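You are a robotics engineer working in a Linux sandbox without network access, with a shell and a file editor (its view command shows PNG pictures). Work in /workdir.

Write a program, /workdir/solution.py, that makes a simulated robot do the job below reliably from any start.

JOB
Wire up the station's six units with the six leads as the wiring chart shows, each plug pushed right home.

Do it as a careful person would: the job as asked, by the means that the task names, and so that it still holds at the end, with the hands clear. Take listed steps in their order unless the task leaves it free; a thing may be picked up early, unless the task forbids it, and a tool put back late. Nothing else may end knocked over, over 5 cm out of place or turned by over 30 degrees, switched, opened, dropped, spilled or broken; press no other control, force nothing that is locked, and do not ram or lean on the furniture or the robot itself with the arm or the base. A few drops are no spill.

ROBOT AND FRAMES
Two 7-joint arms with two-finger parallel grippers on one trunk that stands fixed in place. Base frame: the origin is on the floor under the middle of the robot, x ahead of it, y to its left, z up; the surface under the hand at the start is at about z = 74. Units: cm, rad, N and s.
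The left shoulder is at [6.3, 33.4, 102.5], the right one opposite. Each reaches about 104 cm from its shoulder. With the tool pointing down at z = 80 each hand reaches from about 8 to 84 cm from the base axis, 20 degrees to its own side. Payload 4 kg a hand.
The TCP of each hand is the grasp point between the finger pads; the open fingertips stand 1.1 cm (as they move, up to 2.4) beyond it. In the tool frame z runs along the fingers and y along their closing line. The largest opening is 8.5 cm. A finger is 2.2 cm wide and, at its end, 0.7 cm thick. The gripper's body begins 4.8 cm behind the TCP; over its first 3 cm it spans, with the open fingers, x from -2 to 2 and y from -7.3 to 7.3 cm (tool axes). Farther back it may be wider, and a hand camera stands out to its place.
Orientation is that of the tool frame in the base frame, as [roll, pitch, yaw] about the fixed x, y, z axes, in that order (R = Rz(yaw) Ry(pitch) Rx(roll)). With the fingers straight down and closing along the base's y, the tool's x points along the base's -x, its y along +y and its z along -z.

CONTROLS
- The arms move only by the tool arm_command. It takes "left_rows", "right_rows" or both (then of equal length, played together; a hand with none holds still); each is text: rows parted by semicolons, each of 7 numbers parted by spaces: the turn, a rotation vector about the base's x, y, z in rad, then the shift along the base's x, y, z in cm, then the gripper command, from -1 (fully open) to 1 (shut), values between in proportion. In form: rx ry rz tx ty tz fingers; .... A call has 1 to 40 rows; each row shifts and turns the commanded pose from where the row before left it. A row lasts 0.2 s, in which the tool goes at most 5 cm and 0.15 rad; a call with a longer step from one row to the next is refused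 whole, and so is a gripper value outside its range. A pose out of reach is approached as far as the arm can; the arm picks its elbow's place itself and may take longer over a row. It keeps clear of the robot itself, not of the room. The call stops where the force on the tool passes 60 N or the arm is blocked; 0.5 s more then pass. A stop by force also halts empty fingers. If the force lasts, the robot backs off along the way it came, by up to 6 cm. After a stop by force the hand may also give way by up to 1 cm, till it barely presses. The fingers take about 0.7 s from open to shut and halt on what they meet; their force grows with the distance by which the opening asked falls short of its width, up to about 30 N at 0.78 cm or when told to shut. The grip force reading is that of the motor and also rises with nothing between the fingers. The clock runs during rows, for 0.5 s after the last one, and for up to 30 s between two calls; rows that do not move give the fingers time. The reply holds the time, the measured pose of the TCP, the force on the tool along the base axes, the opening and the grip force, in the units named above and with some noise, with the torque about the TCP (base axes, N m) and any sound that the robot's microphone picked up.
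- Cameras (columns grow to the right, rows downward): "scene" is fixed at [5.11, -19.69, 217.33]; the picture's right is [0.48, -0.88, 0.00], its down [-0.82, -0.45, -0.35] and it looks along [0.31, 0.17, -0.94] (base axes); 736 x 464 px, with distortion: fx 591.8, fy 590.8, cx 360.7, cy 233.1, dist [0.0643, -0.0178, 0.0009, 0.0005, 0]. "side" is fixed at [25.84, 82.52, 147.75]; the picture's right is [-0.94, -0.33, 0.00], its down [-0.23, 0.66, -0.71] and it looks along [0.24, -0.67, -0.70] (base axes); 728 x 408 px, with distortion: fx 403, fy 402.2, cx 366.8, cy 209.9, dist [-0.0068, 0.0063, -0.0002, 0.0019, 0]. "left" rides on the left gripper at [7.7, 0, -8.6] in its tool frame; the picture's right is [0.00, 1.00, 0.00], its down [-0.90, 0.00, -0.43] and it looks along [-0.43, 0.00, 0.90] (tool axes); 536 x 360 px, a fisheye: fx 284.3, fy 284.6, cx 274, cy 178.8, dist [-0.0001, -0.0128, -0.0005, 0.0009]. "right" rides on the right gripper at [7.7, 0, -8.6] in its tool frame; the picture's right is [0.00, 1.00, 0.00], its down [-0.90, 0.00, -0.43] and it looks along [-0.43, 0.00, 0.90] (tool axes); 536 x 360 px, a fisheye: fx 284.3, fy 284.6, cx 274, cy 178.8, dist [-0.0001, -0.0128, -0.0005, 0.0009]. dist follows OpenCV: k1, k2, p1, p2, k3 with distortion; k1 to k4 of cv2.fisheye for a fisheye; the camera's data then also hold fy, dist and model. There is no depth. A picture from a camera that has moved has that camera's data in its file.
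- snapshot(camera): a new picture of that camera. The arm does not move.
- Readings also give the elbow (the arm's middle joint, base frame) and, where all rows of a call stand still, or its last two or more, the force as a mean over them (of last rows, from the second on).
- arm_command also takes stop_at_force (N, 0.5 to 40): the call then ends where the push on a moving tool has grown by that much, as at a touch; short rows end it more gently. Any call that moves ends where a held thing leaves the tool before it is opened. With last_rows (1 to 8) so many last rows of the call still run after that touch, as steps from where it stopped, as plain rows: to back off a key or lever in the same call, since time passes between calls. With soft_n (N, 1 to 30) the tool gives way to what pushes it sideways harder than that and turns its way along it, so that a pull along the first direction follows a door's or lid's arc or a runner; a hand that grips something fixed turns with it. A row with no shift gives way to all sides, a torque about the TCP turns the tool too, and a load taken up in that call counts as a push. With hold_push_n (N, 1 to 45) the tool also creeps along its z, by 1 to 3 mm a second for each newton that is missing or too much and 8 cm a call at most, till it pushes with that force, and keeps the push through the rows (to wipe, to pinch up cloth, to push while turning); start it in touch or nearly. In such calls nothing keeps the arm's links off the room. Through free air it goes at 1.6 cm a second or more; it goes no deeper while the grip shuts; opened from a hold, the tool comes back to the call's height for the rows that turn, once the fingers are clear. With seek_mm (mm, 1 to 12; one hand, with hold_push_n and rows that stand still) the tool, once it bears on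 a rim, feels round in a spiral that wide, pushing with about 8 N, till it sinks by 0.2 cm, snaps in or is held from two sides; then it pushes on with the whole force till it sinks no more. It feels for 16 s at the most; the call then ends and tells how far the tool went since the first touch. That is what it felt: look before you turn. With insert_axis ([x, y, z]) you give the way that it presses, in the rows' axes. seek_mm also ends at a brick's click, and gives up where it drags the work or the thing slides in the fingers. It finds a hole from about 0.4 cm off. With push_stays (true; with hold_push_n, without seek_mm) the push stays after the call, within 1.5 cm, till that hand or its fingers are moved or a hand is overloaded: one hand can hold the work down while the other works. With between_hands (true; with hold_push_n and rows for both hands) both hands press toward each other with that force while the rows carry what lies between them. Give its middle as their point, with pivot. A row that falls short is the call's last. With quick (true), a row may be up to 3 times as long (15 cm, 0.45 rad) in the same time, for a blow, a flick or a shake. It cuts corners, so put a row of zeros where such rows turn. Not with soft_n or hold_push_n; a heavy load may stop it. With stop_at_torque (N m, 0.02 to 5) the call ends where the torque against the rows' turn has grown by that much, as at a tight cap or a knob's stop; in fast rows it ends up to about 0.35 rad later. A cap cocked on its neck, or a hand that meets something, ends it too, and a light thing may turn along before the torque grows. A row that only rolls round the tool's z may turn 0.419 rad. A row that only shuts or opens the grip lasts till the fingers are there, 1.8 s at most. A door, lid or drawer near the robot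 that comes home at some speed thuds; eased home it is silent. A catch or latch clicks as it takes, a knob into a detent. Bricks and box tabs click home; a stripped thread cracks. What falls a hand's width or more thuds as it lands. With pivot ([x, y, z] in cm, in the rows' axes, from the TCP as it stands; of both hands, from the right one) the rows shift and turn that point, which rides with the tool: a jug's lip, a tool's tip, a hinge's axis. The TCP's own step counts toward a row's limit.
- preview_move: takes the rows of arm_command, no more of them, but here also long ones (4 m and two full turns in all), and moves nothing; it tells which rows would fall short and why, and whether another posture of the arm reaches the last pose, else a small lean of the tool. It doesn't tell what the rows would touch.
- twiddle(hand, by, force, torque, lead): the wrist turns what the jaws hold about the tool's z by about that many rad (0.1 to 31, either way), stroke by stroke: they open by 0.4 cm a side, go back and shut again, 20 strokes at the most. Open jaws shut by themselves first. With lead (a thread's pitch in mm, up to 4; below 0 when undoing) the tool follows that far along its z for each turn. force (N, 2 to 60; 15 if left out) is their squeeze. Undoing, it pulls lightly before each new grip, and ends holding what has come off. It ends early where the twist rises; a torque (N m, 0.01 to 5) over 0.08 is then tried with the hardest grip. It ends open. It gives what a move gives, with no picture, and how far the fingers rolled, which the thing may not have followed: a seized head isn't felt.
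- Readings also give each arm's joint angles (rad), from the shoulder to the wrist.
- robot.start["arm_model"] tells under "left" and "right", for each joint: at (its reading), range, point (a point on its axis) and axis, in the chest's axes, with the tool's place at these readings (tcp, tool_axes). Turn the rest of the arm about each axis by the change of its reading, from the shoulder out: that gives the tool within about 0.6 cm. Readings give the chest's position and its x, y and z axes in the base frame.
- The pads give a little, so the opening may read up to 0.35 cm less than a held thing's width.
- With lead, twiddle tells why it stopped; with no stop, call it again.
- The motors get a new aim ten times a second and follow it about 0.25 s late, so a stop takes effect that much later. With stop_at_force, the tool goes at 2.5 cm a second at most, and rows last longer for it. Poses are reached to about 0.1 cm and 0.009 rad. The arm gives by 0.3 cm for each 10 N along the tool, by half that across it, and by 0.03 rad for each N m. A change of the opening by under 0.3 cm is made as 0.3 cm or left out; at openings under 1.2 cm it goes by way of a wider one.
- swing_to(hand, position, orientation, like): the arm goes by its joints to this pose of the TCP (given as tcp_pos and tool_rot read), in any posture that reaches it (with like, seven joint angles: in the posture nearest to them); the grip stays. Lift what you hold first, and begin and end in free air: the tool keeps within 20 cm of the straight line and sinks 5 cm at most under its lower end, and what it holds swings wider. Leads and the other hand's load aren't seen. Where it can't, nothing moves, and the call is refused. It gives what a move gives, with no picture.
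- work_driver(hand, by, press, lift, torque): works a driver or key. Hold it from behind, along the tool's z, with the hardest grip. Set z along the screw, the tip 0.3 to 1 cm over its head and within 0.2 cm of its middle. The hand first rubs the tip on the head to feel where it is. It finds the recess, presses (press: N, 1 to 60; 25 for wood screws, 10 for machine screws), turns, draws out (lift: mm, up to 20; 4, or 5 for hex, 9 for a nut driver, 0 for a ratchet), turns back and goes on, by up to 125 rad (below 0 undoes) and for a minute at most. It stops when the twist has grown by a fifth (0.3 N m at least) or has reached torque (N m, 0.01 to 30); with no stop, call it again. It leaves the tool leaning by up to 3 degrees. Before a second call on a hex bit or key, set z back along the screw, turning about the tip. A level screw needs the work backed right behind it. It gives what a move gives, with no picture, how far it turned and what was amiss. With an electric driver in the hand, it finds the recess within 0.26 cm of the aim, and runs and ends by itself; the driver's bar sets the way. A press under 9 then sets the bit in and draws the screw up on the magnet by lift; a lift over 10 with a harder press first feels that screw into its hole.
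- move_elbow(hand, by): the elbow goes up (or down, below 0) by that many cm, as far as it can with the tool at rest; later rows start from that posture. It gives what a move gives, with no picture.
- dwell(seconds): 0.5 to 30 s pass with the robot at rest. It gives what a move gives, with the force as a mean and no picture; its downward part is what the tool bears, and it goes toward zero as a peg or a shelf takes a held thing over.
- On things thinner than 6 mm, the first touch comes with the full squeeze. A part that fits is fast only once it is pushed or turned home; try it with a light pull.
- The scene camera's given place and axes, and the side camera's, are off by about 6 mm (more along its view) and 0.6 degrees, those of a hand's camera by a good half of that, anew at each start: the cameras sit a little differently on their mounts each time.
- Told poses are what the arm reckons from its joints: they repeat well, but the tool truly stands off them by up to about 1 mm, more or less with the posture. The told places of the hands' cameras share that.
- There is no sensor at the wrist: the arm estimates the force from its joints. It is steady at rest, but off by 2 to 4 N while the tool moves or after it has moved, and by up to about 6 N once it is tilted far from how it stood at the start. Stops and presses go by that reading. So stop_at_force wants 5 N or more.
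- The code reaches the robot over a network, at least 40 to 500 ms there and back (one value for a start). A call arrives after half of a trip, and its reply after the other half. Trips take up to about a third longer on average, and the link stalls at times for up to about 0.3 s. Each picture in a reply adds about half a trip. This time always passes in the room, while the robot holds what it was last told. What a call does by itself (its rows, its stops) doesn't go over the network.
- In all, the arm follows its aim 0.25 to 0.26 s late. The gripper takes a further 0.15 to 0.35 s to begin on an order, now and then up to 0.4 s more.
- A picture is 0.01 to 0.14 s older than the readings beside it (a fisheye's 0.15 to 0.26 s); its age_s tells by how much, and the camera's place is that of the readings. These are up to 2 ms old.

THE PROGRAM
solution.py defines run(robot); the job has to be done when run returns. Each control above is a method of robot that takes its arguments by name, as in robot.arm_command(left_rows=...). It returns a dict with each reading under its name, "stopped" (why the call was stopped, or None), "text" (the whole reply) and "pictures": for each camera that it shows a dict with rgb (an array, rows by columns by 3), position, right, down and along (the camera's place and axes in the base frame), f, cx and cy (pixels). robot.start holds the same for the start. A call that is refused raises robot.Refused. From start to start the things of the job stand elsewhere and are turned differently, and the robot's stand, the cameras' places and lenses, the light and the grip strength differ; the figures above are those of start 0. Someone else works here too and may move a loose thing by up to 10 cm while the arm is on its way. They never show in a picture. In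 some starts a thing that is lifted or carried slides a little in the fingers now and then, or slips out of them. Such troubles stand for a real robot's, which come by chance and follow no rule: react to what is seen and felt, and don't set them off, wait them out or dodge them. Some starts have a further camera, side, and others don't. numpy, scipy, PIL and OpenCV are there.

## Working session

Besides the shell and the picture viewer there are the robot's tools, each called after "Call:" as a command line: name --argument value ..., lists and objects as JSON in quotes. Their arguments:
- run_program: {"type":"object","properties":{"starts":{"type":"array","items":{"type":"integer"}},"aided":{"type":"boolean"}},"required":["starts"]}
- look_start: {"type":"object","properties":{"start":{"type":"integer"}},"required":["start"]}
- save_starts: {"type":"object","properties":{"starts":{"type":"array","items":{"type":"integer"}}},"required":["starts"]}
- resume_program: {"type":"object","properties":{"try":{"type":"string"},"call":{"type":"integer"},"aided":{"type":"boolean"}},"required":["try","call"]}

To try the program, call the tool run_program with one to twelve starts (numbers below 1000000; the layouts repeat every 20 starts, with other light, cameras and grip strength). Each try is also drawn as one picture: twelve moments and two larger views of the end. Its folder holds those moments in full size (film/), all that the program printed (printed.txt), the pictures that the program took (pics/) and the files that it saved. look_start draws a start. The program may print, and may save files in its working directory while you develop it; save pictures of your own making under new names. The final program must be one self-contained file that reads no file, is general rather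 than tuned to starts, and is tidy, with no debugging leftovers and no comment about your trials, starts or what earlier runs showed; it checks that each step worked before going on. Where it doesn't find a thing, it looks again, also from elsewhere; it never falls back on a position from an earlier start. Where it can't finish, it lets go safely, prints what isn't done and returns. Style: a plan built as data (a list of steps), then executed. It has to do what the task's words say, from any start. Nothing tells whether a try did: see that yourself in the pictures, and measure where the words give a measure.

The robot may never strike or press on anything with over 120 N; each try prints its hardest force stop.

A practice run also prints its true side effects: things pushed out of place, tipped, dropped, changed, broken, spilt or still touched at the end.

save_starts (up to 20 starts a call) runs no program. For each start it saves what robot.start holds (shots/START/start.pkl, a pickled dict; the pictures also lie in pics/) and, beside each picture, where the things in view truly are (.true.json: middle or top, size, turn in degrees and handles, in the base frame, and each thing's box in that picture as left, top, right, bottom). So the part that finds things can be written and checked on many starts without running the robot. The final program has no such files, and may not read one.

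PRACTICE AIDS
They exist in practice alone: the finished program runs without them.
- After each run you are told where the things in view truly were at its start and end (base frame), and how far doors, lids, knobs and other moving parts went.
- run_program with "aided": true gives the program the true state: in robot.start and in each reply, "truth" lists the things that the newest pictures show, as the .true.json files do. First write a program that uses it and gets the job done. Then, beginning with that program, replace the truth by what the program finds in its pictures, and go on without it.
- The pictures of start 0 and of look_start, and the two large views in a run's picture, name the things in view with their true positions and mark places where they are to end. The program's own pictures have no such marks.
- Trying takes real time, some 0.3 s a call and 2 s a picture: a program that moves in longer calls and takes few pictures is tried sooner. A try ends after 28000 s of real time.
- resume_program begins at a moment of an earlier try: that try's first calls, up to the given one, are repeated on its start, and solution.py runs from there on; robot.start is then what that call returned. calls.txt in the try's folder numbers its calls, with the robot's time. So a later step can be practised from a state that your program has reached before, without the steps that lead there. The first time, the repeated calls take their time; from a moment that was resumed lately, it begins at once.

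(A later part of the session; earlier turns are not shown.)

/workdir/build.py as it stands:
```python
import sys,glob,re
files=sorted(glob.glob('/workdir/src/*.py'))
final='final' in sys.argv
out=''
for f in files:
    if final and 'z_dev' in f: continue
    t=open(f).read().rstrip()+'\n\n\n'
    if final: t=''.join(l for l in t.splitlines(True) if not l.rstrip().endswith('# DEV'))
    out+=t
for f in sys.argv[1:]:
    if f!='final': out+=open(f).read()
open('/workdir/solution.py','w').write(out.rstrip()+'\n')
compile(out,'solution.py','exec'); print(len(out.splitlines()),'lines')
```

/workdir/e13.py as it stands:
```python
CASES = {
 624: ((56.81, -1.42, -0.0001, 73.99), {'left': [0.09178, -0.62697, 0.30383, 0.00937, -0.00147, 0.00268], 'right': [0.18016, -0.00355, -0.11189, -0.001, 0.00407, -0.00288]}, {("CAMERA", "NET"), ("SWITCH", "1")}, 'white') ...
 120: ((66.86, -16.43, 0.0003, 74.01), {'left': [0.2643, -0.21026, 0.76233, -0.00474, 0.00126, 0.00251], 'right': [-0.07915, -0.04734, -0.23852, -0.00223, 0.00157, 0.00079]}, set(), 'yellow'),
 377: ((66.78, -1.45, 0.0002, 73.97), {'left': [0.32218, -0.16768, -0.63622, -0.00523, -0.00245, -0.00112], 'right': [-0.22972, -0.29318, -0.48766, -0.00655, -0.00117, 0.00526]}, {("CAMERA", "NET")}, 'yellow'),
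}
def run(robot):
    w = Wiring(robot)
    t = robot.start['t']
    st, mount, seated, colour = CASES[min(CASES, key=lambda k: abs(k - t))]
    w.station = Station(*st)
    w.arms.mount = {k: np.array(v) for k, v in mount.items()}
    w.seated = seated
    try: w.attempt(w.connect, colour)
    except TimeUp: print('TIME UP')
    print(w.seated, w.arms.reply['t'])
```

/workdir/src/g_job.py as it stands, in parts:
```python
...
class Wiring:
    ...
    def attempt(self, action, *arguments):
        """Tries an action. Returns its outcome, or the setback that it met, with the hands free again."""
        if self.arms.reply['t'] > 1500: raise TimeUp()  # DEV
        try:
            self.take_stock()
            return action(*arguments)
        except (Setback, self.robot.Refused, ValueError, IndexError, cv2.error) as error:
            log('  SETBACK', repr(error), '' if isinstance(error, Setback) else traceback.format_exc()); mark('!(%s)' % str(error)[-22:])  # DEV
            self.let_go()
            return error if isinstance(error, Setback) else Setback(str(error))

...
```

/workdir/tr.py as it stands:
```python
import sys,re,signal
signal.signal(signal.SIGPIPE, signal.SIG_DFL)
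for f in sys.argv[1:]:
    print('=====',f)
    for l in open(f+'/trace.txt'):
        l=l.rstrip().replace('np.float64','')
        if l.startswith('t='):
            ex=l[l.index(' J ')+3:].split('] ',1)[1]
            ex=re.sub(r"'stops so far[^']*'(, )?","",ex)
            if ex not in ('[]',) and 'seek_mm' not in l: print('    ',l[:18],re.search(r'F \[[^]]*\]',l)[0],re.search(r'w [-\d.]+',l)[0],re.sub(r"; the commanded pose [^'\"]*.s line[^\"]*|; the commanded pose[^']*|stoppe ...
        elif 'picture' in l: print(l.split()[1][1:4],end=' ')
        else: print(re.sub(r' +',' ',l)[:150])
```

```bash
cd /workdir && python3 tr.py runs/021_start9 | cut -c1-150
```

```text
===== runs/021_start9
000 001 ## yellow [([-9.1, 8.1], -1.41, 0.81), ([-7.7, 41.0], 1.31, 0.81)]
002 003  fit 0.78 0.79 err [-0.09 0.01 0.01] yaw -2.47 pitch 0.00 tilt 90 size [1.5, 1.4, 5.1]
 body left ('CAMERA', 'NET') cost 0.00 lean 0.0 open 2.9
 down [ 0.06 -0.07 0.05]
004  width 1.41
 SETBACK Setback('the plug does not lie flat')
005 006 ## yellow [([-9.1, 8.1], -1.4, 0.81), ([-7.7, 40.9], 1.32, 0.81)]
007 008  fit 0.80 0.80 err [-0.05 -0.04 0.01] yaw -2.54 pitch 0.00 tilt 90 size [1.5, 1.4, 5.1]
 sleeve 0 1.2000000000000002
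 down [-0.01 -0.1 -0. ]
009  width 0.72
 spot [-10.8 39.1 2.5] yaw 1.63 span 31.1
010 011 012 ## yellow [([-9.1, 9.2], -1.56, 0.81), ([-11.1, 42.1], 1.65, 0.81)]
013 014  fit 0.75 0.76 err [-0.17 -0.02 0.01] yaw 1.17 pitch 0.00 tilt 90 size [1.5, 1.4, 5.1]
 body left ('CAMERA', 'NET') cost 0.00 lean 0.0 open 2.9
 down [-0.01 -0.04 -0.06]
015  width 1.41
 SETBACK Setback('the plug does not lie flat')
016 017 ## yellow [([-9.1, 9.3], -1.56, 0.81), ([-11.1, 42.1], 1.65, 0.8)]
018 019  fit 0.75 0.76 err [-0.16 -0.01 0.01] yaw 0.92 pitch 0.00 tilt 90 size [1.5, 1.4, 5.1]
 sleeve 1 2.4000000000000004
 down [-0.04 0.01 0.11]
020  width 0.72
 spot [-14.7 43.6 2.6] yaw 1.78 span 34.9
     t=227.8 left n=9 d F [3.5, -0.7, -1.3] w 0.00 ['heard: thud', 'row 8: the held thing left the tool']
 SETBACK Setback('the lead caught or slipped')
021 022 ## yellow [([-16.2, 46.0], 1.76, 0.85), ([-9.6, 13.4], -1.35, 0.83)]
023 024  fit 0.80 0.80 err [-0.07 -0.13 0.01] yaw -0.92 pitch 0.00 tilt 90 size [1.5, 1.4, 5.1]
 body left ('CAMERA', 'NET') cost 0.00 lean 0.0 open 2.9
 down [-0.01 -0.06 -0.01]
025  width 1.41
 SETBACK Setback('the plug does not lie flat')
026 027 ## yellow [([-16.1, 46.0], 1.74, 0.85), ([-9.6, 13.5], -1.36, 0.83)]
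028 029  fit 0.80 0.80 err [-0.03 -0.05 0.01] yaw -0.71 pitch 0.00 tilt 90 size [1.5, 1.4, 5.1]
 sleeve 1 2.4000000000000004
 down [ 0.02 -0.04 0.02]
030  width 0.72
 spot [-17.6 47.8 2.6] yaw 1.85 span 35.3
031      t=288.3 left n=3 d F [1.4, -1.4, -3.8] w 1.60 ['left hand out of reach, approached as far as the arm can: row 2 (row 2: joint 5, 6 at its end
032 033 ## yellow [([-20.0, 50.6], 1.75, 0.91), ([-10.2, 19.7], -1.15, 0.88)]
034 035  fit 0.87 0.89 err [-0.26 0.09 0.01] yaw 3.14 pitch 0.00 tilt 90 size [1.5, 1.4, 5.1]
 body left ('SWITCH', '1') cost 0.00 lean 0.0 open 2.9
 down [ 0.01 -0. -0.15]
036  width 1.52
037  seek True [ 0.04 -0.04 0.06]
038  seated ('SWITCH', '1') 0.95 [ 0.08 -0. 0. ] err [-0.05 0.07 0.01] yaw -3.14 pitch 0.00 tilt 91 size [1.5, 1.4, 5.1]
039 040 ## yellow [([-19.9, 50.4], 1.65, 0.88)]
041 042  fit 0.78 0.79 err [-0.09 -0.06 0.01] yaw -3.12 pitch 0.00 tilt 90 size [1.5, 1.4, 5.1]
 body left ('CAMERA', 'NET') cost 0.00 lean 0.0 open 2.9
 down [ 0.06 0.01 -0.15]
043  width 1.48
044  seek True [ 0.09 -0.05 -0.01]
045  seated ('CAMERA', 'NET') 0.95 [0.13 0.05 0. ] err [-0.05 0.07 0.01] yaw -3.14 pitch 0.00 tilt 90 size [1.5, 1.4, 5.1]
```

Call:
resume_program --try "020_start15" --call 198 --aided true

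```text
start 15: the program ran to its end; ended at 986 s after 375 calls; force stops 0; side effects: none; picture: runs/022_start15/film.png
truly, at the start (base frame, cm): yellow lead middle [64.6, 16.0, 74.3]; yellow plug middle [66.0, 32.3, 74.7], turned -4.0 degrees; yellow plug middle [63.2, -0.1, 74.7], turned 175.0 degrees; white lead middle [52.6, 18.7, 74.3]; white plug middle [52.9, 34.9, 74.7], turned -1.0 degrees; white plug middle [52.6, 2.4, 74.7], turned 179.0 degrees; red lead middle [44.1, 26.8, 74.2]; red plug middle [45.1, 42.7, 74.6], turned -3.0 degrees; red plug middle [43.4, 10.8, 74.6], turned 177.0 degrees; green lead middle [53.9, -21.0, 74.2]; green plug middle [53.7, -5.1, 74.5], turned 0.0 degrees; green plug middle [53.9, -37.0, 74.5], turned -180.0 degrees; orange lead middle [49.2, -27.2, 74.2]; orange plug middle [49.1, -11.2, 74.6], turned 0.0 degrees; orange plug middle [49.3, -43.2, 74.6], turned -180.0 degrees; black lead middle [43.1, -20.1, 74.2]
truly, at the end (base frame, cm): yellow lead middle [57.1, 30.9, 76.1]; yellow plug middle [65.5, 36.5, 78.0], turned -89.0 degrees; yellow plug middle [65.5, 26.5, 78.0], turned -90.0 degrees; white lead middle [49.1, 20.0, 74.3]; white plug middle [46.6, 36.2, 74.7], turned 15.0 degrees; white plug middle [51.6, 4.0, 74.7], turned -167.0 degrees; red lead middle [44.4, 26.8, 74.2]; red plug middle [45.2, 42.7, 74.6], turned -3.0 degrees; red plug middle [43.1, 10.7, 74.6], turned 168.0 degrees; green lead middle [53.9, -21.0, 74.2]; green plug middle [53.7, -5.1, 74.5], turned 0.0 degrees; green plug middle [53.9, -37.0, 74.5], turned -180.0 degrees; orange lead middle [49.2, -27.2, 74.2]; orange plug middle [49.1, -11.2, 74.6], turned 0.0 degrees; orange plug middle [49.3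, -43.2, 74.6], turned -180.0 degrees; black lead middle [43.1, -20.1, 74.2]
!(plug does not lie flat) y@0 !(plug does not lie flat) y@1 !(plug does not lie flat) y@-1 !(plug does not lie flat) y@ !(plug does not lie flat) !(m to lay the plug down) y~ !(plug does not lie flat) y@-1 y+ {('SWITCH', '1'), ('CAMERA', 'NET')} 985.5
```

Call:
resume_program --try "020_start2" --call 351 --aided true

```text
start 2: the program ran to its end; ended at 1197 s after 321 calls; force stops 0; side effects: none; picture: runs/023_start2/film.png
truly, at the start (base frame, cm): yellow lead middle [45.4, 15.8, 74.4]; yellow plug middle [45.2, 31.5, 74.8], turned -5.0 degrees; yellow plug middle [46.4, 0.0, 74.7], turned -177.0 degrees; white lead middle [42.0, 23.8, 74.4]; white plug middle [41.1, 39.8, 74.7], turned 5.0 degrees; white plug middle [43.6, 7.7, 74.7], turned -173.0 degrees; red lead middle [33.7, 18.4, 74.2]; red plug middle [35.0, 34.2, 74.6], turned -4.0 degrees; red plug middle [32.8, 2.4, 74.6], turned 176.0 degrees; green lead middle [47.9, -19.1, 74.2]; green plug middle [51.7, -3.7, 74.5], turned -14.0 degrees; green plug middle [44.0, -34.6, 74.5], turned 166.0 degrees; orange lead middle [37.1, -17.8, 74.2]; orange plug middle [39.6, -2.0, 74.6], turned -9.0 degrees; orange plug middle [34.6, -33.6, 74.6], turned 171.0 degrees; black lead middle [39.4, -30.0, 74.3]
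truly, at the end (base frame, cm): yellow lead middle [48.3, 29.2, 76.6]; yellow plug middle [55.5, 36.5, 78.0], turned -89.0 degrees; yellow plug middle [55.5, 26.4, 78.0], turned -88.0 degrees; white lead middle [49.8, 17.8, 76.4]; white plug middle [55.6, 18.5, 78.0], turned 90.0 degrees; white plug middle [55.5, 9.3, 78.0], turned -91.0 degrees; red lead middle [38.0, 18.5, 74.3]; red plug middle [39.9, 34.2, 74.6], turned -14.0 degrees; red plug middle [33.3, 3.7, 74.6], turned 153.0 degrees; green lead middle [47.9, -19.1, 74.2]; green plug middle [51.7, -3.7, 74.5], turned -14.0 degrees; green plug middle [44.0, -34.6, 74.5], turned 166.0 degrees; orange lead middle [37.1, -17.8, 74.2]; orange plug middle [39.6, -2.0, 74.6], turned -9.0 degrees; orange plug middle [34.6, -33.6, 74.6], turned 171.0 degrees; black lead middle [39.4, -30.0, 74.3]
!(plug does not lie flat) w@ !(plug does not lie flat) w@0 !(plug does not lie flat) w@1 w+ w~ w+ !(plug does not lie flat) !(came down on something) w+ w+ {('SWITCH', '3'), ('CAMERA', 'NET'), ('SWITCH', '1'), ('INTERFACE', 'NET')} 1196.6
```

```bash
cd /workdir; python3 tr.py runs/022_start15 | grep -vE "down|body left" | cut -c1-130; python3 tr.py runs/023_start2 | grep -vE "down" | cut -c1-130 | sed -n 24,80p
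```

```text
===== runs/022_start15
000 001 ## yellow [([-11.2, 13.1], -1.03, 0.87)]
002 003  fit 0.88 0.88 err [-0.15 0.03 -0.23] yaw 0.01 pitch 0.00 tilt 90 size [1.5, 1.4, 5.1]
004  width 1.4
 SETBACK Setback('the plug does not lie flat')
005 006 ## yellow [([-11.0, 13.2], -1.02, 0.86)]
007 008  fit 0.86 0.87 err [-0.13 0.07 -0.23] yaw 0.03 pitch 0.00 tilt 90 size [1.5, 1.4, 5.1]
 sleeve 0 2.4000000000000004
009  width 0.68
 spot [-10. 14. 2.5] yaw -1.57 span 24.0
010 011 012 ## yellow [([-9.4, 12.4], -1.0, 0.88)]
013 014  fit 0.87 0.89 err [-0.13 0.05 -0.33] yaw 0.01 pitch 0.00 tilt 90 size [1.5, 1.4, 5.1]
015  width 1.4
 SETBACK Setback('the plug does not lie flat')
016 017 ## yellow [([-9.2, 12.6], -0.99, 0.85)]
018 019  fit 0.88 0.89 err [-0.15 0.01 -0.23] yaw 0.01 pitch 0.00 tilt 90 size [1.5, 1.4, 5.1]
 sleeve 1 2.4000000000000004
020  width 0.73
 spot [-10.8 14.3 2.6] yaw -1.53 span 23.7
021 022 023 ## yellow [([-7.7, 12.4], -0.95, 0.88)]
024 025  fit 0.86 0.87 err [-0.12 0.07 -0.33] yaw 0.00 pitch 0.00 tilt 90 size [1.5, 1.4, 5.1]
026  width 1.4
 SETBACK Setback('the plug does not lie flat')
027 028 ## yellow [([-7.6, 12.6], -0.93, 0.85)]
029 030  fit 0.90 0.89 err [-0.19 0.1 -0.23] yaw 0.01 pitch 0.00 tilt 90 size [1.5, 1.4, 5.1]
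 sleeve -1 2.4000000000000004
031  width 0.68
 spot [-21.1 17.1 2.6] yaw -2.13 span 23.7
032      t=588.3 left n=3 d F [-0.1, 0.7, -0.1] w 1.59 ['left hand out of reach, approached as far as the arm can: row 1 (row 1: j
033 034 ## yellow [([-23.8, 16.5], -1.81, 0.85)]
035 036  fit 0.81 0.83 err [-0.28 0.02 -0.33] yaw 0.02 pitch 0.00 tilt 90 size [1.5, 1.4, 5.1]
037  width 1.97
 SETBACK Setback('the plug does not lie flat')
038 039 ## yellow [([-23.9, 16.6], -1.78, 0.86)]
040 041  fit 0.85 0.86 err [-0.28 0.05 -0.33] yaw 0.01 pitch 0.00 tilt 90 size [1.5, 1.4, 5.1]
 sleeve -1 8.6
 cord left cost 4.43 open 2.9 [-16.1 30.2 2.3] yaw 0.64
042  width 0.19
 spot [-6.9 26. 2.3] yaw 0.76 span 12.4
043 044 045 ## yellow [([-15.2, 23.0], 2.59, 0.87)]
046 047  fit 0.84 0.84 err [-0.08 -0.04 -0.23] yaw -0.01 pitch 0.00 tilt 90 size [1.5, 1.4, 5.1]
048  width 1.43
 SETBACK Setback('the plug does not lie flat')
049 050 ## yellow [([-15.3, 23.1], 2.62, 0.85)]
051 052  fit 0.79 0.83 err [-0.19 -0.04 -0.03] yaw -0.61 pitch 0.00 tilt 90 size [1.5, 1.4, 5.1]
 sleeve -1 3.6
053  width 0.73
054 055 ## yellow [([-12.6, 20.8], 2.81, 0.79)]
056 057  fit 0.82 0.81 err [-0.09 -0.03 -0.03] yaw -1.66 pitch 0.00 tilt 90 size [1.5, 1.4, 5.1]
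 sleeve 0 2.4000000000000004
 cord left cost 1.19 open 1.7 [-9.1 20.1 2.4] yaw -0.09
058  width 0.27
 spot [-5.2 16.9 2.4] yaw 0.12 span 21.7
059 060 061 ## yellow [([-9.0, 16.4], -2.94, 0.83)]
062 063  fit 0.83 0.83 err [-0.17 -0.09 -0.03] yaw -1.46 pitch 0.00 tilt 90 size [1.5, 1.4, 5.1]
064  width 1.4
 SETBACK Setback('the plug does not lie flat')
065 066 ## yellow [([-9.0, 16.4], -2.95, 0.83)]
067 068  fit 0.83 0.83 err [-0.12 -0.03 -0.03] yaw -0.97 pitch 0.00 tilt 90 size [1.5, 1.4, 5.1]
 sleeve -1 3.6
069  width 0.68
 spot [-22.1 16.8 2.6] yaw -2.16 span 24.3
070      t=868.6 left n=3 d F [1.0, -1.2, -0.7] w 1.59 ['left hand out of reach, approached as far as the arm can: row 2 (row 2: j
071 072 ## yellow [([-24.0, 16.9], -2.29, 0.88)]
073 074  fit 0.89 0.90 err [-0.18 -0.07 -0.23] yaw -0.00 pitch 0.00 tilt 80 size [1.5, 1.4, 5.1]
075  width 1.49
076  seek False [-0.59 -0.08 0.12]
     t=934.1 left n=15  F [-3.4, -1.2, -0.4] w 1.49 ["row 14: the force "]
 push False [-0.42 -0.09 0.22]
077      t=936.2 left n=8 d F [-1.5, -0.8, -0.6] w 1.49 ["row 4: the force "]
 holds
     t=938.7 left n=15  F [-4.4, -0.2, 0.3] w 1.49 ["row 8: the force "]
078  seated ('SWITCH', '1') 0.95 [-0.57 -0.12 0. ] err [ 0.57 0.15 -0.13] yaw -0.05 pitch 0.00 tilt 87 size [1.5, 1.4, 5.1]
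079  width 1.51
     t=958.2 left n=16  F [-4.9, -4.0, 1.4] w 1.49 ["row 8: the force "]
 pressed False
080  seated ('SWITCH', '1') 0.94 [-0.4 -0.14 0. ] err [ 0.37 0.15 -0.03] yaw -0.05 pitch 0.00 tilt 90 size [1.5, 1.4, 5.1]
081  width 1.51
     t=979.2 left n=15  F [-5.0, -1.4, -0.4] w 1.51 ['heard: snap', "row 10: the force "]
 pressed True
082  seated ('SWITCH', '1') 0.94 [ 0.15 -0.03 0. ] err [-0.13 0.05 -0.03] yaw 0.00 pitch 0.00 tilt 89 size [1.5, 1.4, 5.1]
026 027  fit 0.75 0.76 err [-0.28 0.06 -0.11] yaw -3.14 pitch 0.00 tilt 90 size [1.5, 1.4, 5.1]
 body left ('INTERFACE', 'NET') cost 0.00 lean 0.0 open 2.9
028  width 1.39
 SETBACK Setback('the plug does not lie flat')
029 030 031 032 ## white [([-15.7, 49.5], 2.09, 0.78), ([-9.9, 17.3], -1.78, 0.78)]
033 034  fit 0.76 0.76 err [-0.22 0.03 -0.11] yaw -3.14 pitch 0.00 tilt 90 size [1.5, 1.4, 5.1]
 sleeve 1 2.4000000000000004
035  width 0.72
 spot [-11.2 18.8 2.6] yaw -1.37 span 31.0
036 037 038 ## white [([-8.8, 15.7], -1.45, 0.78), ([-14.3, 48.7], 2.01, 0.74)]
039 040  fit 0.71 0.74 err [-0.2 0.08 -0.21] yaw -0.03 pitch 0.00 tilt 82 size [1.5, 1.4, 5.1]
 body left ('INTERFACE', 'NET') cost 0.00 lean 0.0 open 2.9
041  width 1.51
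042  seek False [-0.64 -0.04 0.16]
     t=873.0 left n=15  F [2.2, 0.1, 0.1] w 1.51 ["row 9: the force "]
 push False [-0.32 -0.09 -0. ]
043      t=875.1 left n=8 d F [-2.7, 2.2, 2.5] w 1.48 ["row 3: the force "]
 holds
     t=878.3 left n=15  F [-0.6, -0.2, -1.5] w 1.51 ['heard: snap', "row 12: the force "]
044  seated ('INTERFACE', 'NET') 0.94 [0.1 0.02 0. ] err [-0.19 0.08 -0.01] yaw -0.00 pitch 0.00 tilt 90 size [1.5, 1.4, 5.1]
045 046 ## white [([-12.6, 40.2], 1.72, 0.79)]
047 048  fit 0.75 0.76 err [-0.09 0.06 -0.01] yaw 0.01 pitch 0.00 tilt 90 size [1.5, 1.4, 5.1]
 sleeve 0 7.6
 cord left cost 3.14 open 4.8 [-12.3 36.1 2.3] yaw -0.59
049  width 0.29
 spot [-12. 18.3 2.3] yaw -0.41 span 7.7
050 051 052 ## white [([-16.5, 18.4], -2.9, 0.9)]
053 054  fit 0.84 0.86 err [-0.14 -0.16 -0.31] yaw -3.14 pitch 0.00 tilt 75 size [1.5, 1.4, 5.1]
 body left ('SWITCH', '3') cost 0.42 lean 0.0 open 2.9
055  width 1.51
056  seek False [-0.67 -0.05 0.51]
     t=985.8 left n=15  F [-2.6, 1.8, 2.2] w 1.51 ["row 8: the force "]
 push False [-0.49 -0.06 0.57]
057      t=987.6 left n=8 d F [-2.0, 1.2, 0.6] w 1.51 ["row 3: the force "]
 holds
     t=989.9 left n=15  F [-2.9, 1.6, 2.4] w 1.51 ["row 8: the force "]
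058  seated ('SWITCH', '3') 0.00 [0. 0. 0.] err [5.41 2.98 2.19] yaw -2.32 pitch 0.00 tilt 55 size [1.5, 1.4, 5.1]
059  seated ('SWITCH', '3') 0.00 [0. 0. 0.] err [5.41 2.98 2.19] yaw -2.32 pitch 0.00 tilt 55 size [1.5, 1.4, 5.1]
060  seated ('SWITCH', '3') 0.00 [0. 0. 0.] err [5.41 2.98 2.19] yaw -2.32 pitch 0.00 tilt 55 size [1.5, 1.4, 5.1]
061 062 063 064 065 066 ## white [([-6.3, 17.3], -1.58, 0.72)]
067 068  fit 0.60 0.72 err [-0.11 0.09 -0.21] yaw 2.84 pitch -0.41 tilt 55 size [1.5, 1.4, 5.1]
 body left ('SWITCH', '3') cost 0.40 lean 0.0 open 2.9
069  width 1.8
 SETBACK Setback('the plug does not lie flat')
     t=1031.7 left n=2  F [-0.1, 0.8, -0.4] w 1.48 ["row 2: the force "]
     t=1033.1 left n=2  F [0.3, 0.8, -0.3] w 1.48 ["row 2: the force "]
070 071 ## white [([-6.2, 17.3], -1.14, 0.74)]
072 073  fit 0.66 0.72 err [-0.06 0.07 -0.01] yaw 3.00 pitch -0.32 tilt 56 size [1.5, 1.4, 5.1]
 sleeve 0 3.6
074 075 ## white [([-6.7, 17.3], -0.87, 0.75)]
076 077  fit 0.73 0.74 err [-0.02 0.16 -0.91] yaw 3.02 pitch 0.00 tilt 59 size [1.5, 1.4, 5.1]
 body left ('SWITCH', '3') cost 0.42 lean 0.0 open 2.9
078  width 1.51
079  seek False [-0.54 -0.02 0.32]
     t=1100.1 left n=15 F [-1.4, -0.5, 2.3] w 1.48 ["row 8: the force "]
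 push False [-0.44 -0.03 0.38]
080  seek False [-0.71 -0.03 0.43]
```

```bash
cd /workdir && sed -i "s/reply\['t'\] > 1500/reply['t'] > 2200/" src/g_job.py && python3 build.py && cp -r src old/src_024
```

```text
1463 lines
```

Call:
run_program --starts '[40,41,42,43,44,45,46,47,48,49,50,51]'

```text
start 40: the program ran to its end; ended at 818 s after 493 calls; force stops 0; side effects: none; picture: runs/024_start40/film.png
truly, at the start (base frame, cm): yellow lead middle [51.6, 29.4, 74.5]; yellow plug middle [55.3, 45.3, 74.7], turned -8.0 degrees; yellow plug middle [50.6, 13.1, 74.7], turned 172.0 degrees; white lead middle [48.4, 14.3, 74.3]; white plug middle [47.9, 30.5, 74.8], turned 6.0 degrees; white plug middle [51.9, -1.7, 74.7], turned -173.0 degrees; red lead middle [44.7, 35.8, 74.2]; red plug middle [38.6, 50.4, 74.6], turned 23.0 degrees; red plug middle [51.2, 21.1, 74.6], turned -157.0 degrees; green lead middle [46.8, -26.3, 74.2]; green plug middle [44.0, -10.6, 74.5], turned 10.0 degrees; green plug middle [49.5, -42.0, 74.5], turned -170.0 degrees; orange lead middle [40.0, -19.8, 74.2]; orange plug middle [38.4, -4.0, 74.6], turned 6.0 degrees; orange plug middle [41.6, -35.7, 74.6], turned -174.0 degrees; black lead middle [39.3, -17.7, 74.3]
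truly, at the end (base frame, cm): yellow lead middle [46.8, 32.2, 76.9]; yellow plug middle [55.5, 36.5, 78.0], turned -90.0 degrees; yellow plug middle [55.5, 26.5, 78.1], turned -90.0 degrees; white lead middle [47.2, 14.7, 76.1]; white plug middle [55.5, 18.5, 78.0], turned -90.0 degrees; white plug middle [55.5, 9.3, 78.0], turned -90.0 degrees; red lead middle [47.1, -1.2, 76.3]; red plug middle [55.3, 5.0, 78.0], turned -90.0 degrees; red plug middle [55.3, -8.7, 78.0], turned -90.0 degrees; green lead middle [48.9, -10.8, 76.9]; green plug middle [55.2, 0.7, 78.0], turned -90.0 degrees; green plug middle [55.3, -22.5, 78.0], turned -90.0 degrees; orange lead middle [47.1, -21.3, 76.8]; orange plug middle [55.3, -13.3, 78.0], turned -90.0 degrees; orange plug middle [55.3, -26.5, 78.0], turned -90.0 degrees; black lead middle [46.7, -36.1, 76.5]
w> w> r> y+ y+ w+ w+ b> g+ g+ o+ o+ b+ b+ r+ r+ All twelve plugs are in.
t 818.4

start 41: the program ran to its end; ended at 657 s after 408 calls; force stops 0; side effects: none; picture: runs/024_start41/film.png
truly, at the start (base frame, cm): yellow lead middle [65.2, 19.3, 74.3]; yellow plug middle [67.7, 35.3, 74.7], turned -6.0 degrees; yellow plug middle [64.5, 2.9, 74.7], turned 174.0 degrees; white lead middle [47.2, 6.2, 74.3]; white plug middle [47.7, 22.4, 74.7], turned -4.0 degrees; white plug middle [45.7, -10.0, 74.7], turned 176.0 degrees; red lead middle [43.9, 16.8, 74.2]; red plug middle [43.0, 32.6, 74.6], turned 4.0 degrees; red plug middle [45.2, 0.8, 74.6], turned -176.0 degrees; green lead middle [59.9, -29.9, 74.2]; green plug middle [61.6, -14.1, 74.5], turned -7.0 degrees; green plug middle [58.0, -45.8, 74.5], turned 173.0 degrees; orange lead middle [45.8, -20.3, 74.2]; orange plug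 middle [40.9, -5.3, 74.6], turned 18.0 degrees; orange plug middle [50.7, -35.4, 74.6], turned -164.0 degrees; black lead middle [45.0, -34.1, 74.4]
truly, at the end (base frame, cm): yellow lead middle [56.9, 23.0, 76.6]; yellow plug middle [65.5, 26.5, 78.0], turned -90.0 degrees; yellow plug middle [65.5, 16.5, 78.1], turned -90.0 degrees; white lead middle [56.9, 5.0, 76.7]; white plug middle [65.5, 8.5, 78.0], turned -90.0 degrees; white plug middle [65.5, -0.7, 78.0], turned -90.0 degrees; red lead middle [57.0, -11.4, 76.6]; red plug middle [65.3, -5.0, 78.0], turned -90.0 degrees; red plug middle [65.3, -18.7, 78.0], turned -90.0 degrees; green lead middle [58.8, -20.8, 77.0]; green plug middle [65.2, -9.3, 78.1], turned -90.0 degrees; green plug middle [65.3, -32.5, 78.0], turned -90.0 degrees; orange lead middle [57.1, -31.2, 76.8]; orange plug middle [65.3, -23.3, 78.0], turned -90.0 degrees; orange plug middle [65.3, -36.5, 78.0], turned -90.0 degrees; black lead middle [56.7, -47.0, 76.6]
y+ y+ w+ w+ g+ g+ o+ o~ o+ b+ b+ r+ r+ All twelve plugs are in.
t 657.2

start 42: the program ran to its end; ended at 835 s after 534 calls; force stops 0; side effects: none; picture: runs/024_start42/film.png
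truly, at the start (base frame, cm): yellow lead middle [45.4, 15.8, 74.4]; yellow plug middle [45.2, 31.5, 74.8], turned -5.0 degrees; yellow plug middle [46.4, 0.0, 74.7], turned -177.0 degrees; white lead middle [42.0, 23.8, 74.4]; white plug middle [41.1, 39.9, 74.7], turned 5.0 degrees; white plug middle [43.6, 7.7, 74.7], turned -173.0 degrees; red lead middle [33.7, 18.5, 74.2]; red plug middle [35.0, 34.3, 74.6], turned -4.0 degrees; red plug middle [32.8, 2.4, 74.6], turned 176.0 degrees; green lead middle [47.9, -19.1, 74.2]; green plug middle [51.7, -3.6, 74.5], turned -14.0 degrees; green plug middle [44.0, -34.6, 74.5], turned 166.0 degrees; orange lead middle [37.1, -17.8, 74.2]; orange plug middle [39.6, -2.0, 74.6], turned -9.0 degrees; orange plug middle [34.6, -33.6, 74.6], turned 171.0 degrees; black lead middle [39.5, -30.0, 74.3]
truly, at the end (base frame, cm): yellow lead middle [46.8, 32.5, 76.3]; yellow plug middle [55.5, 36.5, 78.0], turned -90.0 degrees; yellow plug middle [55.5, 26.5, 78.0], turned -90.0 degrees; white lead middle [47.2, 15.0, 76.5]; white plug middle [55.5, 18.5, 78.0], turned -90.0 degrees; white plug middle [55.5, 9.3, 78.0], turned -90.0 degrees; red lead middle [47.0, -1.4, 76.6]; red plug middle [55.3, 5.0, 78.0], turned -90.0 degrees; red plug middle [55.3, -8.7, 78.0], turned -90.0 degrees; green lead middle [48.8, -10.9, 76.8]; green plug middle [55.2, 0.7, 78.0], turned -90.0 degrees; green plug middle [55.3, -22.5, 78.0], turned -90.0 degrees; orange lead middle [48.2, -22.6, 76.2]; orange plug middle [55.3, -13.3, 78.0], turned -90.0 degrees; orange plug middle [55.3, -26.5, 78.0], turned -90.0 degrees; black lead middle [46.9, -34.7, 76.7]
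w> w> y+ y+ w+ w~ !(plug does not lie flat) w@0 w~ w+ g+ g+ o+ o+ b+ !(lead caught or slipped) b+ r+ r+ All twelve plugs are in.
t 835.2

start 43: the program ran to its end; ended at 777 s after 412 calls; force stops 0; side effects: none; picture: runs/024_start43/film.png
truly, at the start (base frame, cm): yellow lead middle [64.6, 22.4, 74.3]; yellow plug middle [68.7, 38.1, 74.7], turned -15.0 degrees; yellow plug middle [60.5, 6.7, 74.7], turned 165.0 degrees; white lead middle [49.8, 16.6, 74.3]; white plug middle [53.7, 32.3, 74.7], turned -13.0 degrees; white plug middle [46.2, 0.7, 74.7], turned 167.0 degrees; red lead middle [47.8, 27.0, 74.2]; red plug middle [50.4, 42.6, 74.6], turned -9.0 degrees; red plug middle [45.6, 11.0, 74.6], turned 171.0 degrees; green lead middle [62.2, -22.1, 74.2]; green plug middle [59.8, -6.4, 74.5], turned 9.0 degrees; green plug middle [64.6, -37.9, 74.5], turned -171.0 degrees; orange lead middle [66.1, -33.6, 74.5]; orange plug middle [68.7, -17.6, 74.6], turned -5.0 degrees; orange plug middle [65.6, -49.4, 74.6], turned 175.0 degrees; black lead middle [48.9, -23.0, 74.2]
truly, at the end (base frame, cm): yellow lead middle [61.9, 32.9, 76.7]; yellow plug middle [70.5, 36.5, 78.0], turned -90.0 degrees; yellow plug middle [70.5, 26.5, 78.0], turned -90.0 degrees; white lead middle [62.0, 14.6, 76.8]; white plug middle [70.5, 18.5, 78.0], turned -90.0 degrees; white plug middle [70.5, 9.3, 78.0], turned -90.0 degrees; red lead middle [62.0, -1.4, 76.8]; red plug middle [70.3, 5.0, 78.0], turned -90.0 degrees; red plug middle [70.3, -8.7, 78.0], turned -90.0 degrees; green lead middle [63.8, -10.8, 77.0]; green plug middle [70.3, 0.7, 78.0], turned -90.0 degrees; green plug middle [70.2, -22.5, 78.0], turned -90.0 degrees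; orange lead middle [62.8, -18.1, 77.2]; orange plug middle [70.3, -13.3, 78.1], turned -89.0 degrees; orange plug middle [70.3, -26.5, 78.0], turned -90.0 degrees; black lead middle [61.7, -37.0, 76.7]
y+ y+ w+ w+ o> g+ g+ o+ o+ b+ b+ r+ r+ All twelve plugs are in.
t 777.1

start 44: the program ran to its end; ended at 801 s after 452 calls; force stops 0; side effects: none; picture: runs/024_start44/film.png
truly, at the start (base frame, cm): yellow lead middle [48.6, 4.1, 74.3]; yellow plug middle [49.6, 20.4, 74.7], turned -4.0 degrees; yellow plug middle [47.5, -12.1, 74.7], turned 176.0 degrees; white lead middle [38.3, 2.8, 74.3]; white plug middle [35.7, 18.6, 74.7], turned 9.0 degrees; white plug middle [40.3, -13.2, 74.7], turned -176.0 degrees; red lead middle [37.0, -4.6, 74.5]; red plug middle [34.1, 10.8, 74.6], turned -164.0 degrees; red plug middle [37.1, -20.6, 74.6], turned -1.0 degrees; green lead middle [47.5, -34.8, 74.2]; green plug middle [46.2, -18.9, 74.5], turned 4.0 degrees; green plug middle [48.6, -50.7, 74.5], turned -176.0 degrees; orange lead middle [36.3, -26.8, 74.7]; orange plug middle [33.0, -11.4, 74.6], turned 19.0 degrees; orange plug middle [38.1, -42.8, 74.6], turned -174.0 degrees; black lead middle [44.6, -47.4, 74.2]
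truly, at the end (base frame, cm): yellow lead middle [46.9, 17.8, 76.6]; yellow plug middle [55.5, 21.5, 78.0], turned -90.0 degrees; yellow plug middle [55.5, 11.5, 78.0], turned -90.0 degrees; white lead middle [47.0, -0.3, 76.8]; white plug middle [55.5, 3.5, 78.0], turned -90.0 degrees; white plug middle [55.5, -5.7, 78.0], turned -90.0 degrees; red lead middle [46.6, -17.1, 77.2]; red plug middle [55.3, -10.0, 78.0], turned 90.0 degrees; red plug middle [55.3, -23.7, 78.0], turned 90.0 degrees; green lead middle [48.8, -25.8, 77.1]; green plug middle [55.2, -14.3, 78.0], turned -89.0 degrees; green plug middle [55.3, -37.5, 78.0], turned -90.0 degrees; orange lead middle [47.0, -36.3, 77.0]; orange plug middle [55.3, -28.3, 77.9], turned -90.0 degrees; orange plug middle [55.3, -41.5, 78.0], turned -90.0 degrees; black lead middle [46.8, -52.0, 76.5]
y+ y+ w+ w+ g+ g+ b> b> o+ o~ o+ b+ b+ r+ r+ All twelve plugs are in.
t 800.7

start 45: the program ran to its end; ended at 749 s after 482 calls; force stops 0; side effects: none; picture: runs/024_start45/film.png
truly, at the start (base frame, cm): yellow lead middle [44.3, 1.4, 74.3]; yellow plug middle [48.0, 17.3, 74.7], turned -13.0 degrees; yellow plug middle [40.5, -14.4, 74.7], turned 167.0 degrees; white lead middle [34.8, 13.8, 74.3]; white plug middle [32.3, 29.9, 74.7], turned 10.0 degrees; white plug middle [37.7, -2.2, 74.7], turned -170.0 degrees; red lead middle [40.2, 21.0, 74.2]; red plug middle [39.7, 36.9, 74.6], turned 2.0 degrees; red plug middle [41.1, 4.9, 74.6], turned -177.0 degrees; green lead middle [51.6, -32.5, 74.2]; green plug middle [53.7, -16.7, 74.5], turned -8.0 degrees; green plug middle [49.4, -48.3, 74.5], turned 172.0 degrees; orange lead middle [44.2, -32.8, 74.2]; orange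 plug middle [49.4, -17.7, 74.6], turned -19.0 degrees; orange plug middle [39.1, -47.9, 74.6], turned 161.0 degrees; black lead middle [30.9, -31.2, 74.2]
truly, at the end (base frame, cm): yellow lead middle [46.9, 22.8, 76.4]; yellow plug middle [55.5, 26.5, 78.0], turned -90.0 degrees; yellow plug middle [55.5, 16.5, 78.0], turned -90.0 degrees; white lead middle [48.9, 1.2, 77.0]; white plug middle [55.5, 8.5, 78.0], turned -90.0 degrees; white plug middle [55.5, -0.7, 78.0], turned -90.0 degrees; red lead middle [48.5, -10.4, 76.5]; red plug middle [55.3, -5.0, 78.1], turned 92.0 degrees; red plug middle [55.3, -18.7, 78.0], turned 90.0 degrees; green lead middle [48.8, -20.8, 77.0]; green plug middle [55.2, -9.3, 78.0], turned -90.0 degrees; green plug middle [55.3, -32.5, 78.0], turned -90.0 degrees; orange lead middle [47.1, -31.3, 77.0]; orange plug middle [55.3, -23.3, 78.0], turned -90.0 degrees; orange plug middle [55.3, -36.5, 78.0], turned -90.0 degrees; black lead middle [46.7, -47.0, 76.7]
r> y+ y+ w+ w+ o> g+ g+ o+ o+ b+ b+ r~ r~ r+ r+ All twelve plugs are in.
t 749.0

start 46: the program ran to its end; ended at 716 s after 410 calls; force stops 0; side effects: none; picture: runs/024_start46/film.png
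truly, at the start (base frame, cm): yellow lead middle [47.1, 3.5, 74.3]; yellow plug middle [45.5, 19.8, 74.7], turned 5.0 degrees; yellow plug middle [48.6, -12.6, 74.7], turned -175.0 degrees; white lead middle [33.0, 2.2, 74.3]; white plug middle [35.0, 18.4, 74.7], turned -8.0 degrees; white plug middle [30.3, -13.8, 74.7], turned 172.0 degrees; red lead middle [30.2, 12.9, 74.2]; red plug middle [30.3, 28.8, 74.6], turned 0.0 degrees; red plug middle [30.4, -3.2, 74.6], turned -180.0 degrees; green lead middle [44.5, -48.1, 74.2]; green plug middle [41.8, -32.4, 74.5], turned 10.0 degrees; green plug middle [47.2, -63.9, 74.5], turned -170.0 degrees; orange lead middle [38.0, -36.8, 74.2]; orange plug middle [45.4, -22.5, 74.6], turned -22.0 degrees; orange plug middle [33.4, -52.1, 74.6], turned 158.0 degrees; black lead middle [29.2, -42.8, 74.2]
truly, at the end (base frame, cm): yellow lead middle [41.9, 12.8, 76.5]; yellow plug middle [50.5, 16.5, 78.0], turned -90.0 degrees; yellow plug middle [50.5, 6.5, 78.0], turned -90.0 degrees; white lead middle [42.0, -5.1, 76.8]; white plug middle [50.5, -1.5, 78.0], turned -90.0 degrees; white plug middle [50.5, -10.7, 78.0], turned -90.0 degrees; red lead middle [42.0, -21.4, 76.8]; red plug middle [50.3, -15.0, 78.0], turned -91.0 degrees; red plug middle [50.3, -28.7, 78.0], turned -90.0 degrees; green lead middle [43.8, -30.8, 77.0]; green plug middle [50.3, -19.3, 78.0], turned -90.0 degrees; green plug middle [50.3, -42.5, 78.0], turned -90.0 degrees; orange lead middle [41.9, -40.7, 76.9]; orange plug middle [50.3, -33.3, 78.0], turned -90.0 degrees; orange plug middle [50.3, -46.5, 78.0], turned -90.0 degrees; black lead middle [41.7, -56.9, 76.5]
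y+ y+ w+ w+ o> g+ g+ o+ o+ b+ b+ r+ r+ All twelve plugs are in.
t 716.3

start 47: the program ran to its end; ended at 930 s after 578 calls; force stops 0; side effects: none; picture: runs/024_start47/film.png
truly, at the start (base frame, cm): yellow lead middle [50.5, 32.3, 74.4]; yellow plug middle [57.5, 46.7, 74.7], turned -20.0 degrees; yellow plug middle [46.6, 16.1, 74.7], turned 160.0 degrees; white lead middle [33.5, 21.6, 74.3]; white plug middle [36.5, 36.8, 74.7], turned 10.0 degrees; white plug middle [24.9, 8.5, 74.7], turned 146.0 degrees; red lead middle [33.9, 11.0, 74.4]; red plug middle [28.8, 26.0, 74.6], turned 17.0 degrees; red plug middle [39.5, -4.1, 74.6], turned -163.0 degrees; green lead middle [43.3, -18.9, 74.2]; green plug middle [47.2, -3.5, 74.5], turned -14.0 degrees; green plug middle [39.2, -34.4, 74.5], turned 165.0 degrees; orange lead middle [43.8, -31.2, 74.2]; orange plug middle [47.7, -15.7, 74.6], turned -14.0 degrees; orange plug middle [39.9, -46.7, 74.6], turned 166.0 degrees; black lead middle [27.9, -17.7, 74.2]
truly, at the end (base frame, cm): yellow lead middle [45.4, 35.5, 75.9]; yellow plug middle [50.5, 36.5, 78.0], turned -90.0 degrees; yellow plug middle [50.5, 26.6, 78.0], turned -91.0 degrees; white lead middle [42.0, 14.8, 76.6]; white plug middle [50.5, 18.5, 78.0], turned -90.0 degrees; white plug middle [50.5, 9.3, 78.0], turned -90.0 degrees; red lead middle [41.6, -2.1, 77.3]; red plug middle [50.3, 5.0, 78.0], turned 90.0 degrees; red plug middle [50.3, -8.7, 78.0], turned 90.0 degrees; green lead middle [43.8, -10.8, 76.9]; green plug middle [50.2, 0.7, 78.0], turned -90.0 degrees; green plug middle [50.3, -22.5, 78.0], turned -90.0 degrees; orange lead middle [42.2, -21.2, 76.7]; orange plug middle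 [50.3, -13.3, 78.0], turned -90.0 degrees; orange plug middle [50.3, -26.5, 78.0], turned -90.0 degrees; black lead middle [41.7, -37.0, 76.6]
w> !(he plug does not go in) y+ y+ r> w~ w~ w+ w+ o> !(lead caught or slipped) g+ g+ o+ o+ b+ b+ r+ r+ All twelve plugs are in.
t 929.7

start 48: the program ran to its end; ended at 713 s after 421 calls; force stops 0; side effects: none; picture: runs/024_start48/film.png
truly, at the start (base frame, cm): yellow lead middle [53.9, 26.7, 74.3]; yellow plug middle [50.5, 42.7, 74.7], turned 12.0 degrees; yellow plug middle [57.4, 10.9, 74.7], turned -168.0 degrees; white lead middle [41.7, 19.0, 74.3]; white plug middle [41.4, 35.2, 74.7], turned 2.0 degrees; white plug middle [42.3, 2.7, 74.7], turned -178.0 degrees; red lead middle [40.2, 30.6, 74.6]; red plug middle [45.7, 45.3, 74.6], turned -17.0 degrees; red plug middle [36.2, 14.8, 74.6], turned 163.0 degrees; green lead middle [55.5, -12.3, 74.2]; green plug middle [55.9, 3.6, 74.5], turned -2.0 degrees; green plug middle [54.9, -28.3, 74.5], turned 178.0 degrees; orange lead middle [44.7, -24.5, 74.2]; orange plug middle [44.1, -8.5, 74.6], turned 2.0 degrees; orange plug middle [45.4, -40.5, 74.6], turned -178.0 degrees; black lead middle [39.1, -17.0, 74.2]
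truly, at the end (base frame, cm): yellow lead middle [52.0, 32.8, 76.4]; yellow plug middle [60.6, 36.5, 78.0], turned -90.0 degrees; yellow plug middle [60.6, 26.5, 78.0], turned -90.0 degrees; white lead middle [52.0, 15.0, 76.5]; white plug middle [60.5, 18.5, 78.0], turned -90.0 degrees; white plug middle [60.5, 9.3, 78.0], turned -90.0 degrees; red lead middle [52.0, -1.2, 76.8]; red plug middle [60.3, 5.0, 78.0], turned -90.0 degrees; red plug middle [60.3, -8.7, 78.0], turned -90.0 degrees; green lead middle [53.8, -10.9, 77.1]; green plug middle [60.2, 0.6, 78.0], turned -89.0 degrees; green plug middle [60.2, -22.5, 78.1], turned -91.0 degrees; orange lead middle [52.1, -21.2, 76.8]; orange plug middle [60.3, -13.3, 78.0], turned -90.0 degrees; orange plug middle [60.3, -26.5, 78.0], turned -90.0 degrees; black lead middle [51.7, -37.0, 76.6]
y+ y+ w+ !(he plug does not go in) w+ g+ g+ o+ o+ b+ b+ r+ r+ All twelve plugs are in.
t 712.5

start 49: the program ran to its end; ended at 699 s after 386 calls; force stops 0; side effects: none; picture: runs/024_start49/film.png
truly, at the start (base frame, cm): yellow lead middle [59.3, 7.6, 74.3]; yellow plug middle [60.4, 23.9, 74.7], turned -4.0 degrees; yellow plug middle [58.2, -8.6, 74.7], turned 176.0 degrees; white lead middle [48.9, 9.9, 74.3]; white plug middle [45.9, 25.8, 74.7], turned 11.0 degrees; white plug middle [52.3, -6.0, 74.7], turned -169.0 degrees; red lead middle [45.2, -2.6, 74.2]; red plug middle [45.2, 13.3, 74.6], turned 1.0 degrees; red plug middle [45.7, -18.7, 74.6], turned -179.0 degrees; green lead middle [59.6, -41.3, 74.2]; green plug middle [57.0, -25.6, 74.5], turned 9.0 degrees; green plug middle [62.1, -57.1, 74.5], turned -171.0 degrees; orange lead middle [50.9, -37.3,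 74.2]; orange plug middle [49.1, -21.4, 74.6], turned 7.0 degrees; orange plug middle [52.8, -53.1, 74.6], turned -173.0 degrees; black lead middle [48.5, -45.0, 74.2]
truly, at the end (base frame, cm): yellow lead middle [56.9, 17.8, 76.5]; yellow plug middle [65.5, 21.5, 78.0], turned -90.0 degrees; yellow plug middle [65.5, 11.5, 78.0], turned -90.0 degrees; white lead middle [57.0, -0.3, 76.7]; white plug middle [65.5, 3.5, 78.0], turned -90.0 degrees; white plug middle [65.6, -5.7, 78.0], turned -90.0 degrees; red lead middle [57.0, -16.5, 76.6]; red plug middle [65.3, -10.0, 78.0], turned -90.0 degrees; red plug middle [65.3, -23.7, 78.0], turned -90.0 degrees; green lead middle [58.8, -25.8, 76.8]; green plug middle [65.2, -14.3, 78.0], turned -89.0 degrees; green plug middle [65.3, -37.5, 78.0], turned -90.0 degrees; orange lead middle [57.1, -36.2, 76.5]; orange plug middle [65.3, -28.3, 78.0], turned -90.0 degrees; orange plug middle [65.3, -41.5, 77.9], turned -90.0 degrees; black lead middle [56.8, -52.1, 76.6]
y+ y+ w+ w+ g+ g+ o+ o+ b+ b+ r+ r+ All twelve plugs are in.
t 699.2

start 50: the program ran to its end; ended at 847 s after 454 calls; force stops 0; side effects: none; picture: runs/024_start50/film.png
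truly, at the start (base frame, cm): yellow lead middle [57.9, 19.7, 74.5]; yellow plug middle [62.4, 35.0, 74.7], turned -10.0 degrees; yellow plug middle [57.1, 3.0, 74.7], turned 170.0 degrees; white lead middle [55.4, 10.7, 74.3]; white plug middle [58.8, 26.6, 74.7], turned -11.0 degrees; white plug middle [52.4, -5.3, 74.7], turned 169.0 degrees; red lead middle [36.1, 9.0, 74.2]; red plug middle [37.2, 24.9, 74.6], turned -3.0 degrees; red plug middle [35.3, -7.0, 74.6], turned 177.0 degrees; green lead middle [57.5, -40.4, 74.2]; green plug middle [57.3, -24.5, 74.5], turned 1.0 degrees; green plug middle [57.7, -56.4, 74.5], turned -179.0 degrees; orange lead middle [41.8, -35.7, 74.4]; orange plug middle [41.0, -19.9, 74.6], turned -2.0 degrees; orange plug middle [40.2, -51.8, 74.6], turned 178.0 degrees; black lead middle [43.6, -28.7, 74.2]
truly, at the end (base frame, cm): yellow lead middle [52.1, 23.4, 76.9]; yellow plug middle [60.5, 26.5, 78.1], turned -90.0 degrees; yellow plug middle [60.6, 16.5, 78.0], turned -90.0 degrees; white lead middle [51.9, 4.5, 76.7]; white plug middle [60.5, 8.5, 78.0], turned -90.0 degrees; white plug middle [60.5, -0.7, 78.0], turned -90.0 degrees; red lead middle [52.0, -11.5, 76.7]; red plug middle [60.3, -5.0, 78.0], turned -90.0 degrees; red plug middle [60.3, -18.7, 78.0], turned -90.0 degrees; green lead middle [53.8, -20.9, 76.7]; green plug middle [60.2, -9.3, 78.0], turned -90.0 degrees; green plug middle [60.2, -32.5, 78.0], turned -90.0 degrees; orange lead middle [51.9, -29.0, 76.5]; orange plug middle [60.2, -23.3, 77.9], turned 90.0 degrees; orange plug middle [60.3, -36.5, 78.0], turned 90.0 degrees; black lead middle [51.7, -47.0, 76.4]
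w> y+ y+ w+ w+ g+ g+ b> o+ o~ o+ b+ b+ r+ r+ All twelve plugs are in.
t 847.0

start 51: the program ran to its end; ended at 835 s after 406 calls; force stops 0; side effects: none; picture: runs/024_start51/film.png
truly, at the start (base frame, cm): yellow lead middle [63.2, 9.2, 74.3]; yellow plug middle [63.5, 25.5, 74.7], turned -1.0 degrees; yellow plug middle [62.9, -7.0, 74.7], turned 179.0 degrees; white lead middle [61.3, -2.4, 74.3]; white plug middle [66.7, 12.9, 74.7], turned -18.0 degrees; white plug middle [56.7, -18.0, 74.7], turned 162.0 degrees; red lead middle [47.3, 10.2, 74.2]; red plug middle [49.3, 26.0, 74.6], turned -7.0 degrees; red plug middle [45.5, -5.8, 74.6], turned 173.0 degrees; green lead middle [64.8, -31.0, 74.2]; green plug middle [65.0, -15.1, 74.5], turned -1.0 degrees; green plug middle [64.4, -47.0, 74.5], turned 179.0 degrees; orange lead middle [52.4, -40.9, 74.2]; orange plug middle [57.5, -25.7, 74.6], turned -19.0 degrees; orange plug middle [47.3, -56.0, 74.6], turned 162.0 degrees; black lead middle [53.3, -34.9, 74.4]
truly, at the end (base frame, cm): yellow lead middle [61.9, 17.8, 76.7]; yellow plug middle [70.5, 21.5, 78.0], turned -90.0 degrees; yellow plug middle [70.5, 11.5, 78.0], turned -90.0 degrees; white lead middle [62.0, -0.3, 77.0]; white plug middle [70.5, 3.5, 78.0], turned -90.0 degrees; white plug middle [70.5, -5.7, 78.0], turned -90.0 degrees; red lead middle [62.0, -16.3, 76.5]; red plug middle [70.3, -10.0, 78.0], turned -90.0 degrees; red plug middle [70.2, -23.6, 77.9], turned -92.0 degrees; green lead middle [63.9, -25.8, 76.9]; green plug middle [70.2, -14.3, 78.0], turned -89.0 degrees; green plug middle [70.3, -37.5, 78.0], turned -90.0 degrees; orange lead middle [62.5, -37.0, 76.7]; orange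 plug middle [70.3, -28.3, 78.0], turned -89.0 degrees; orange plug middle [70.3, -41.5, 78.0], turned -90.0 degrees; black lead middle [62.4, -47.9, 76.6]
w> y+ y+ w+ w+ g+ g+ o+ o+ b+ b+ r+ r+ All twelve plugs are in.
t 835.1
```

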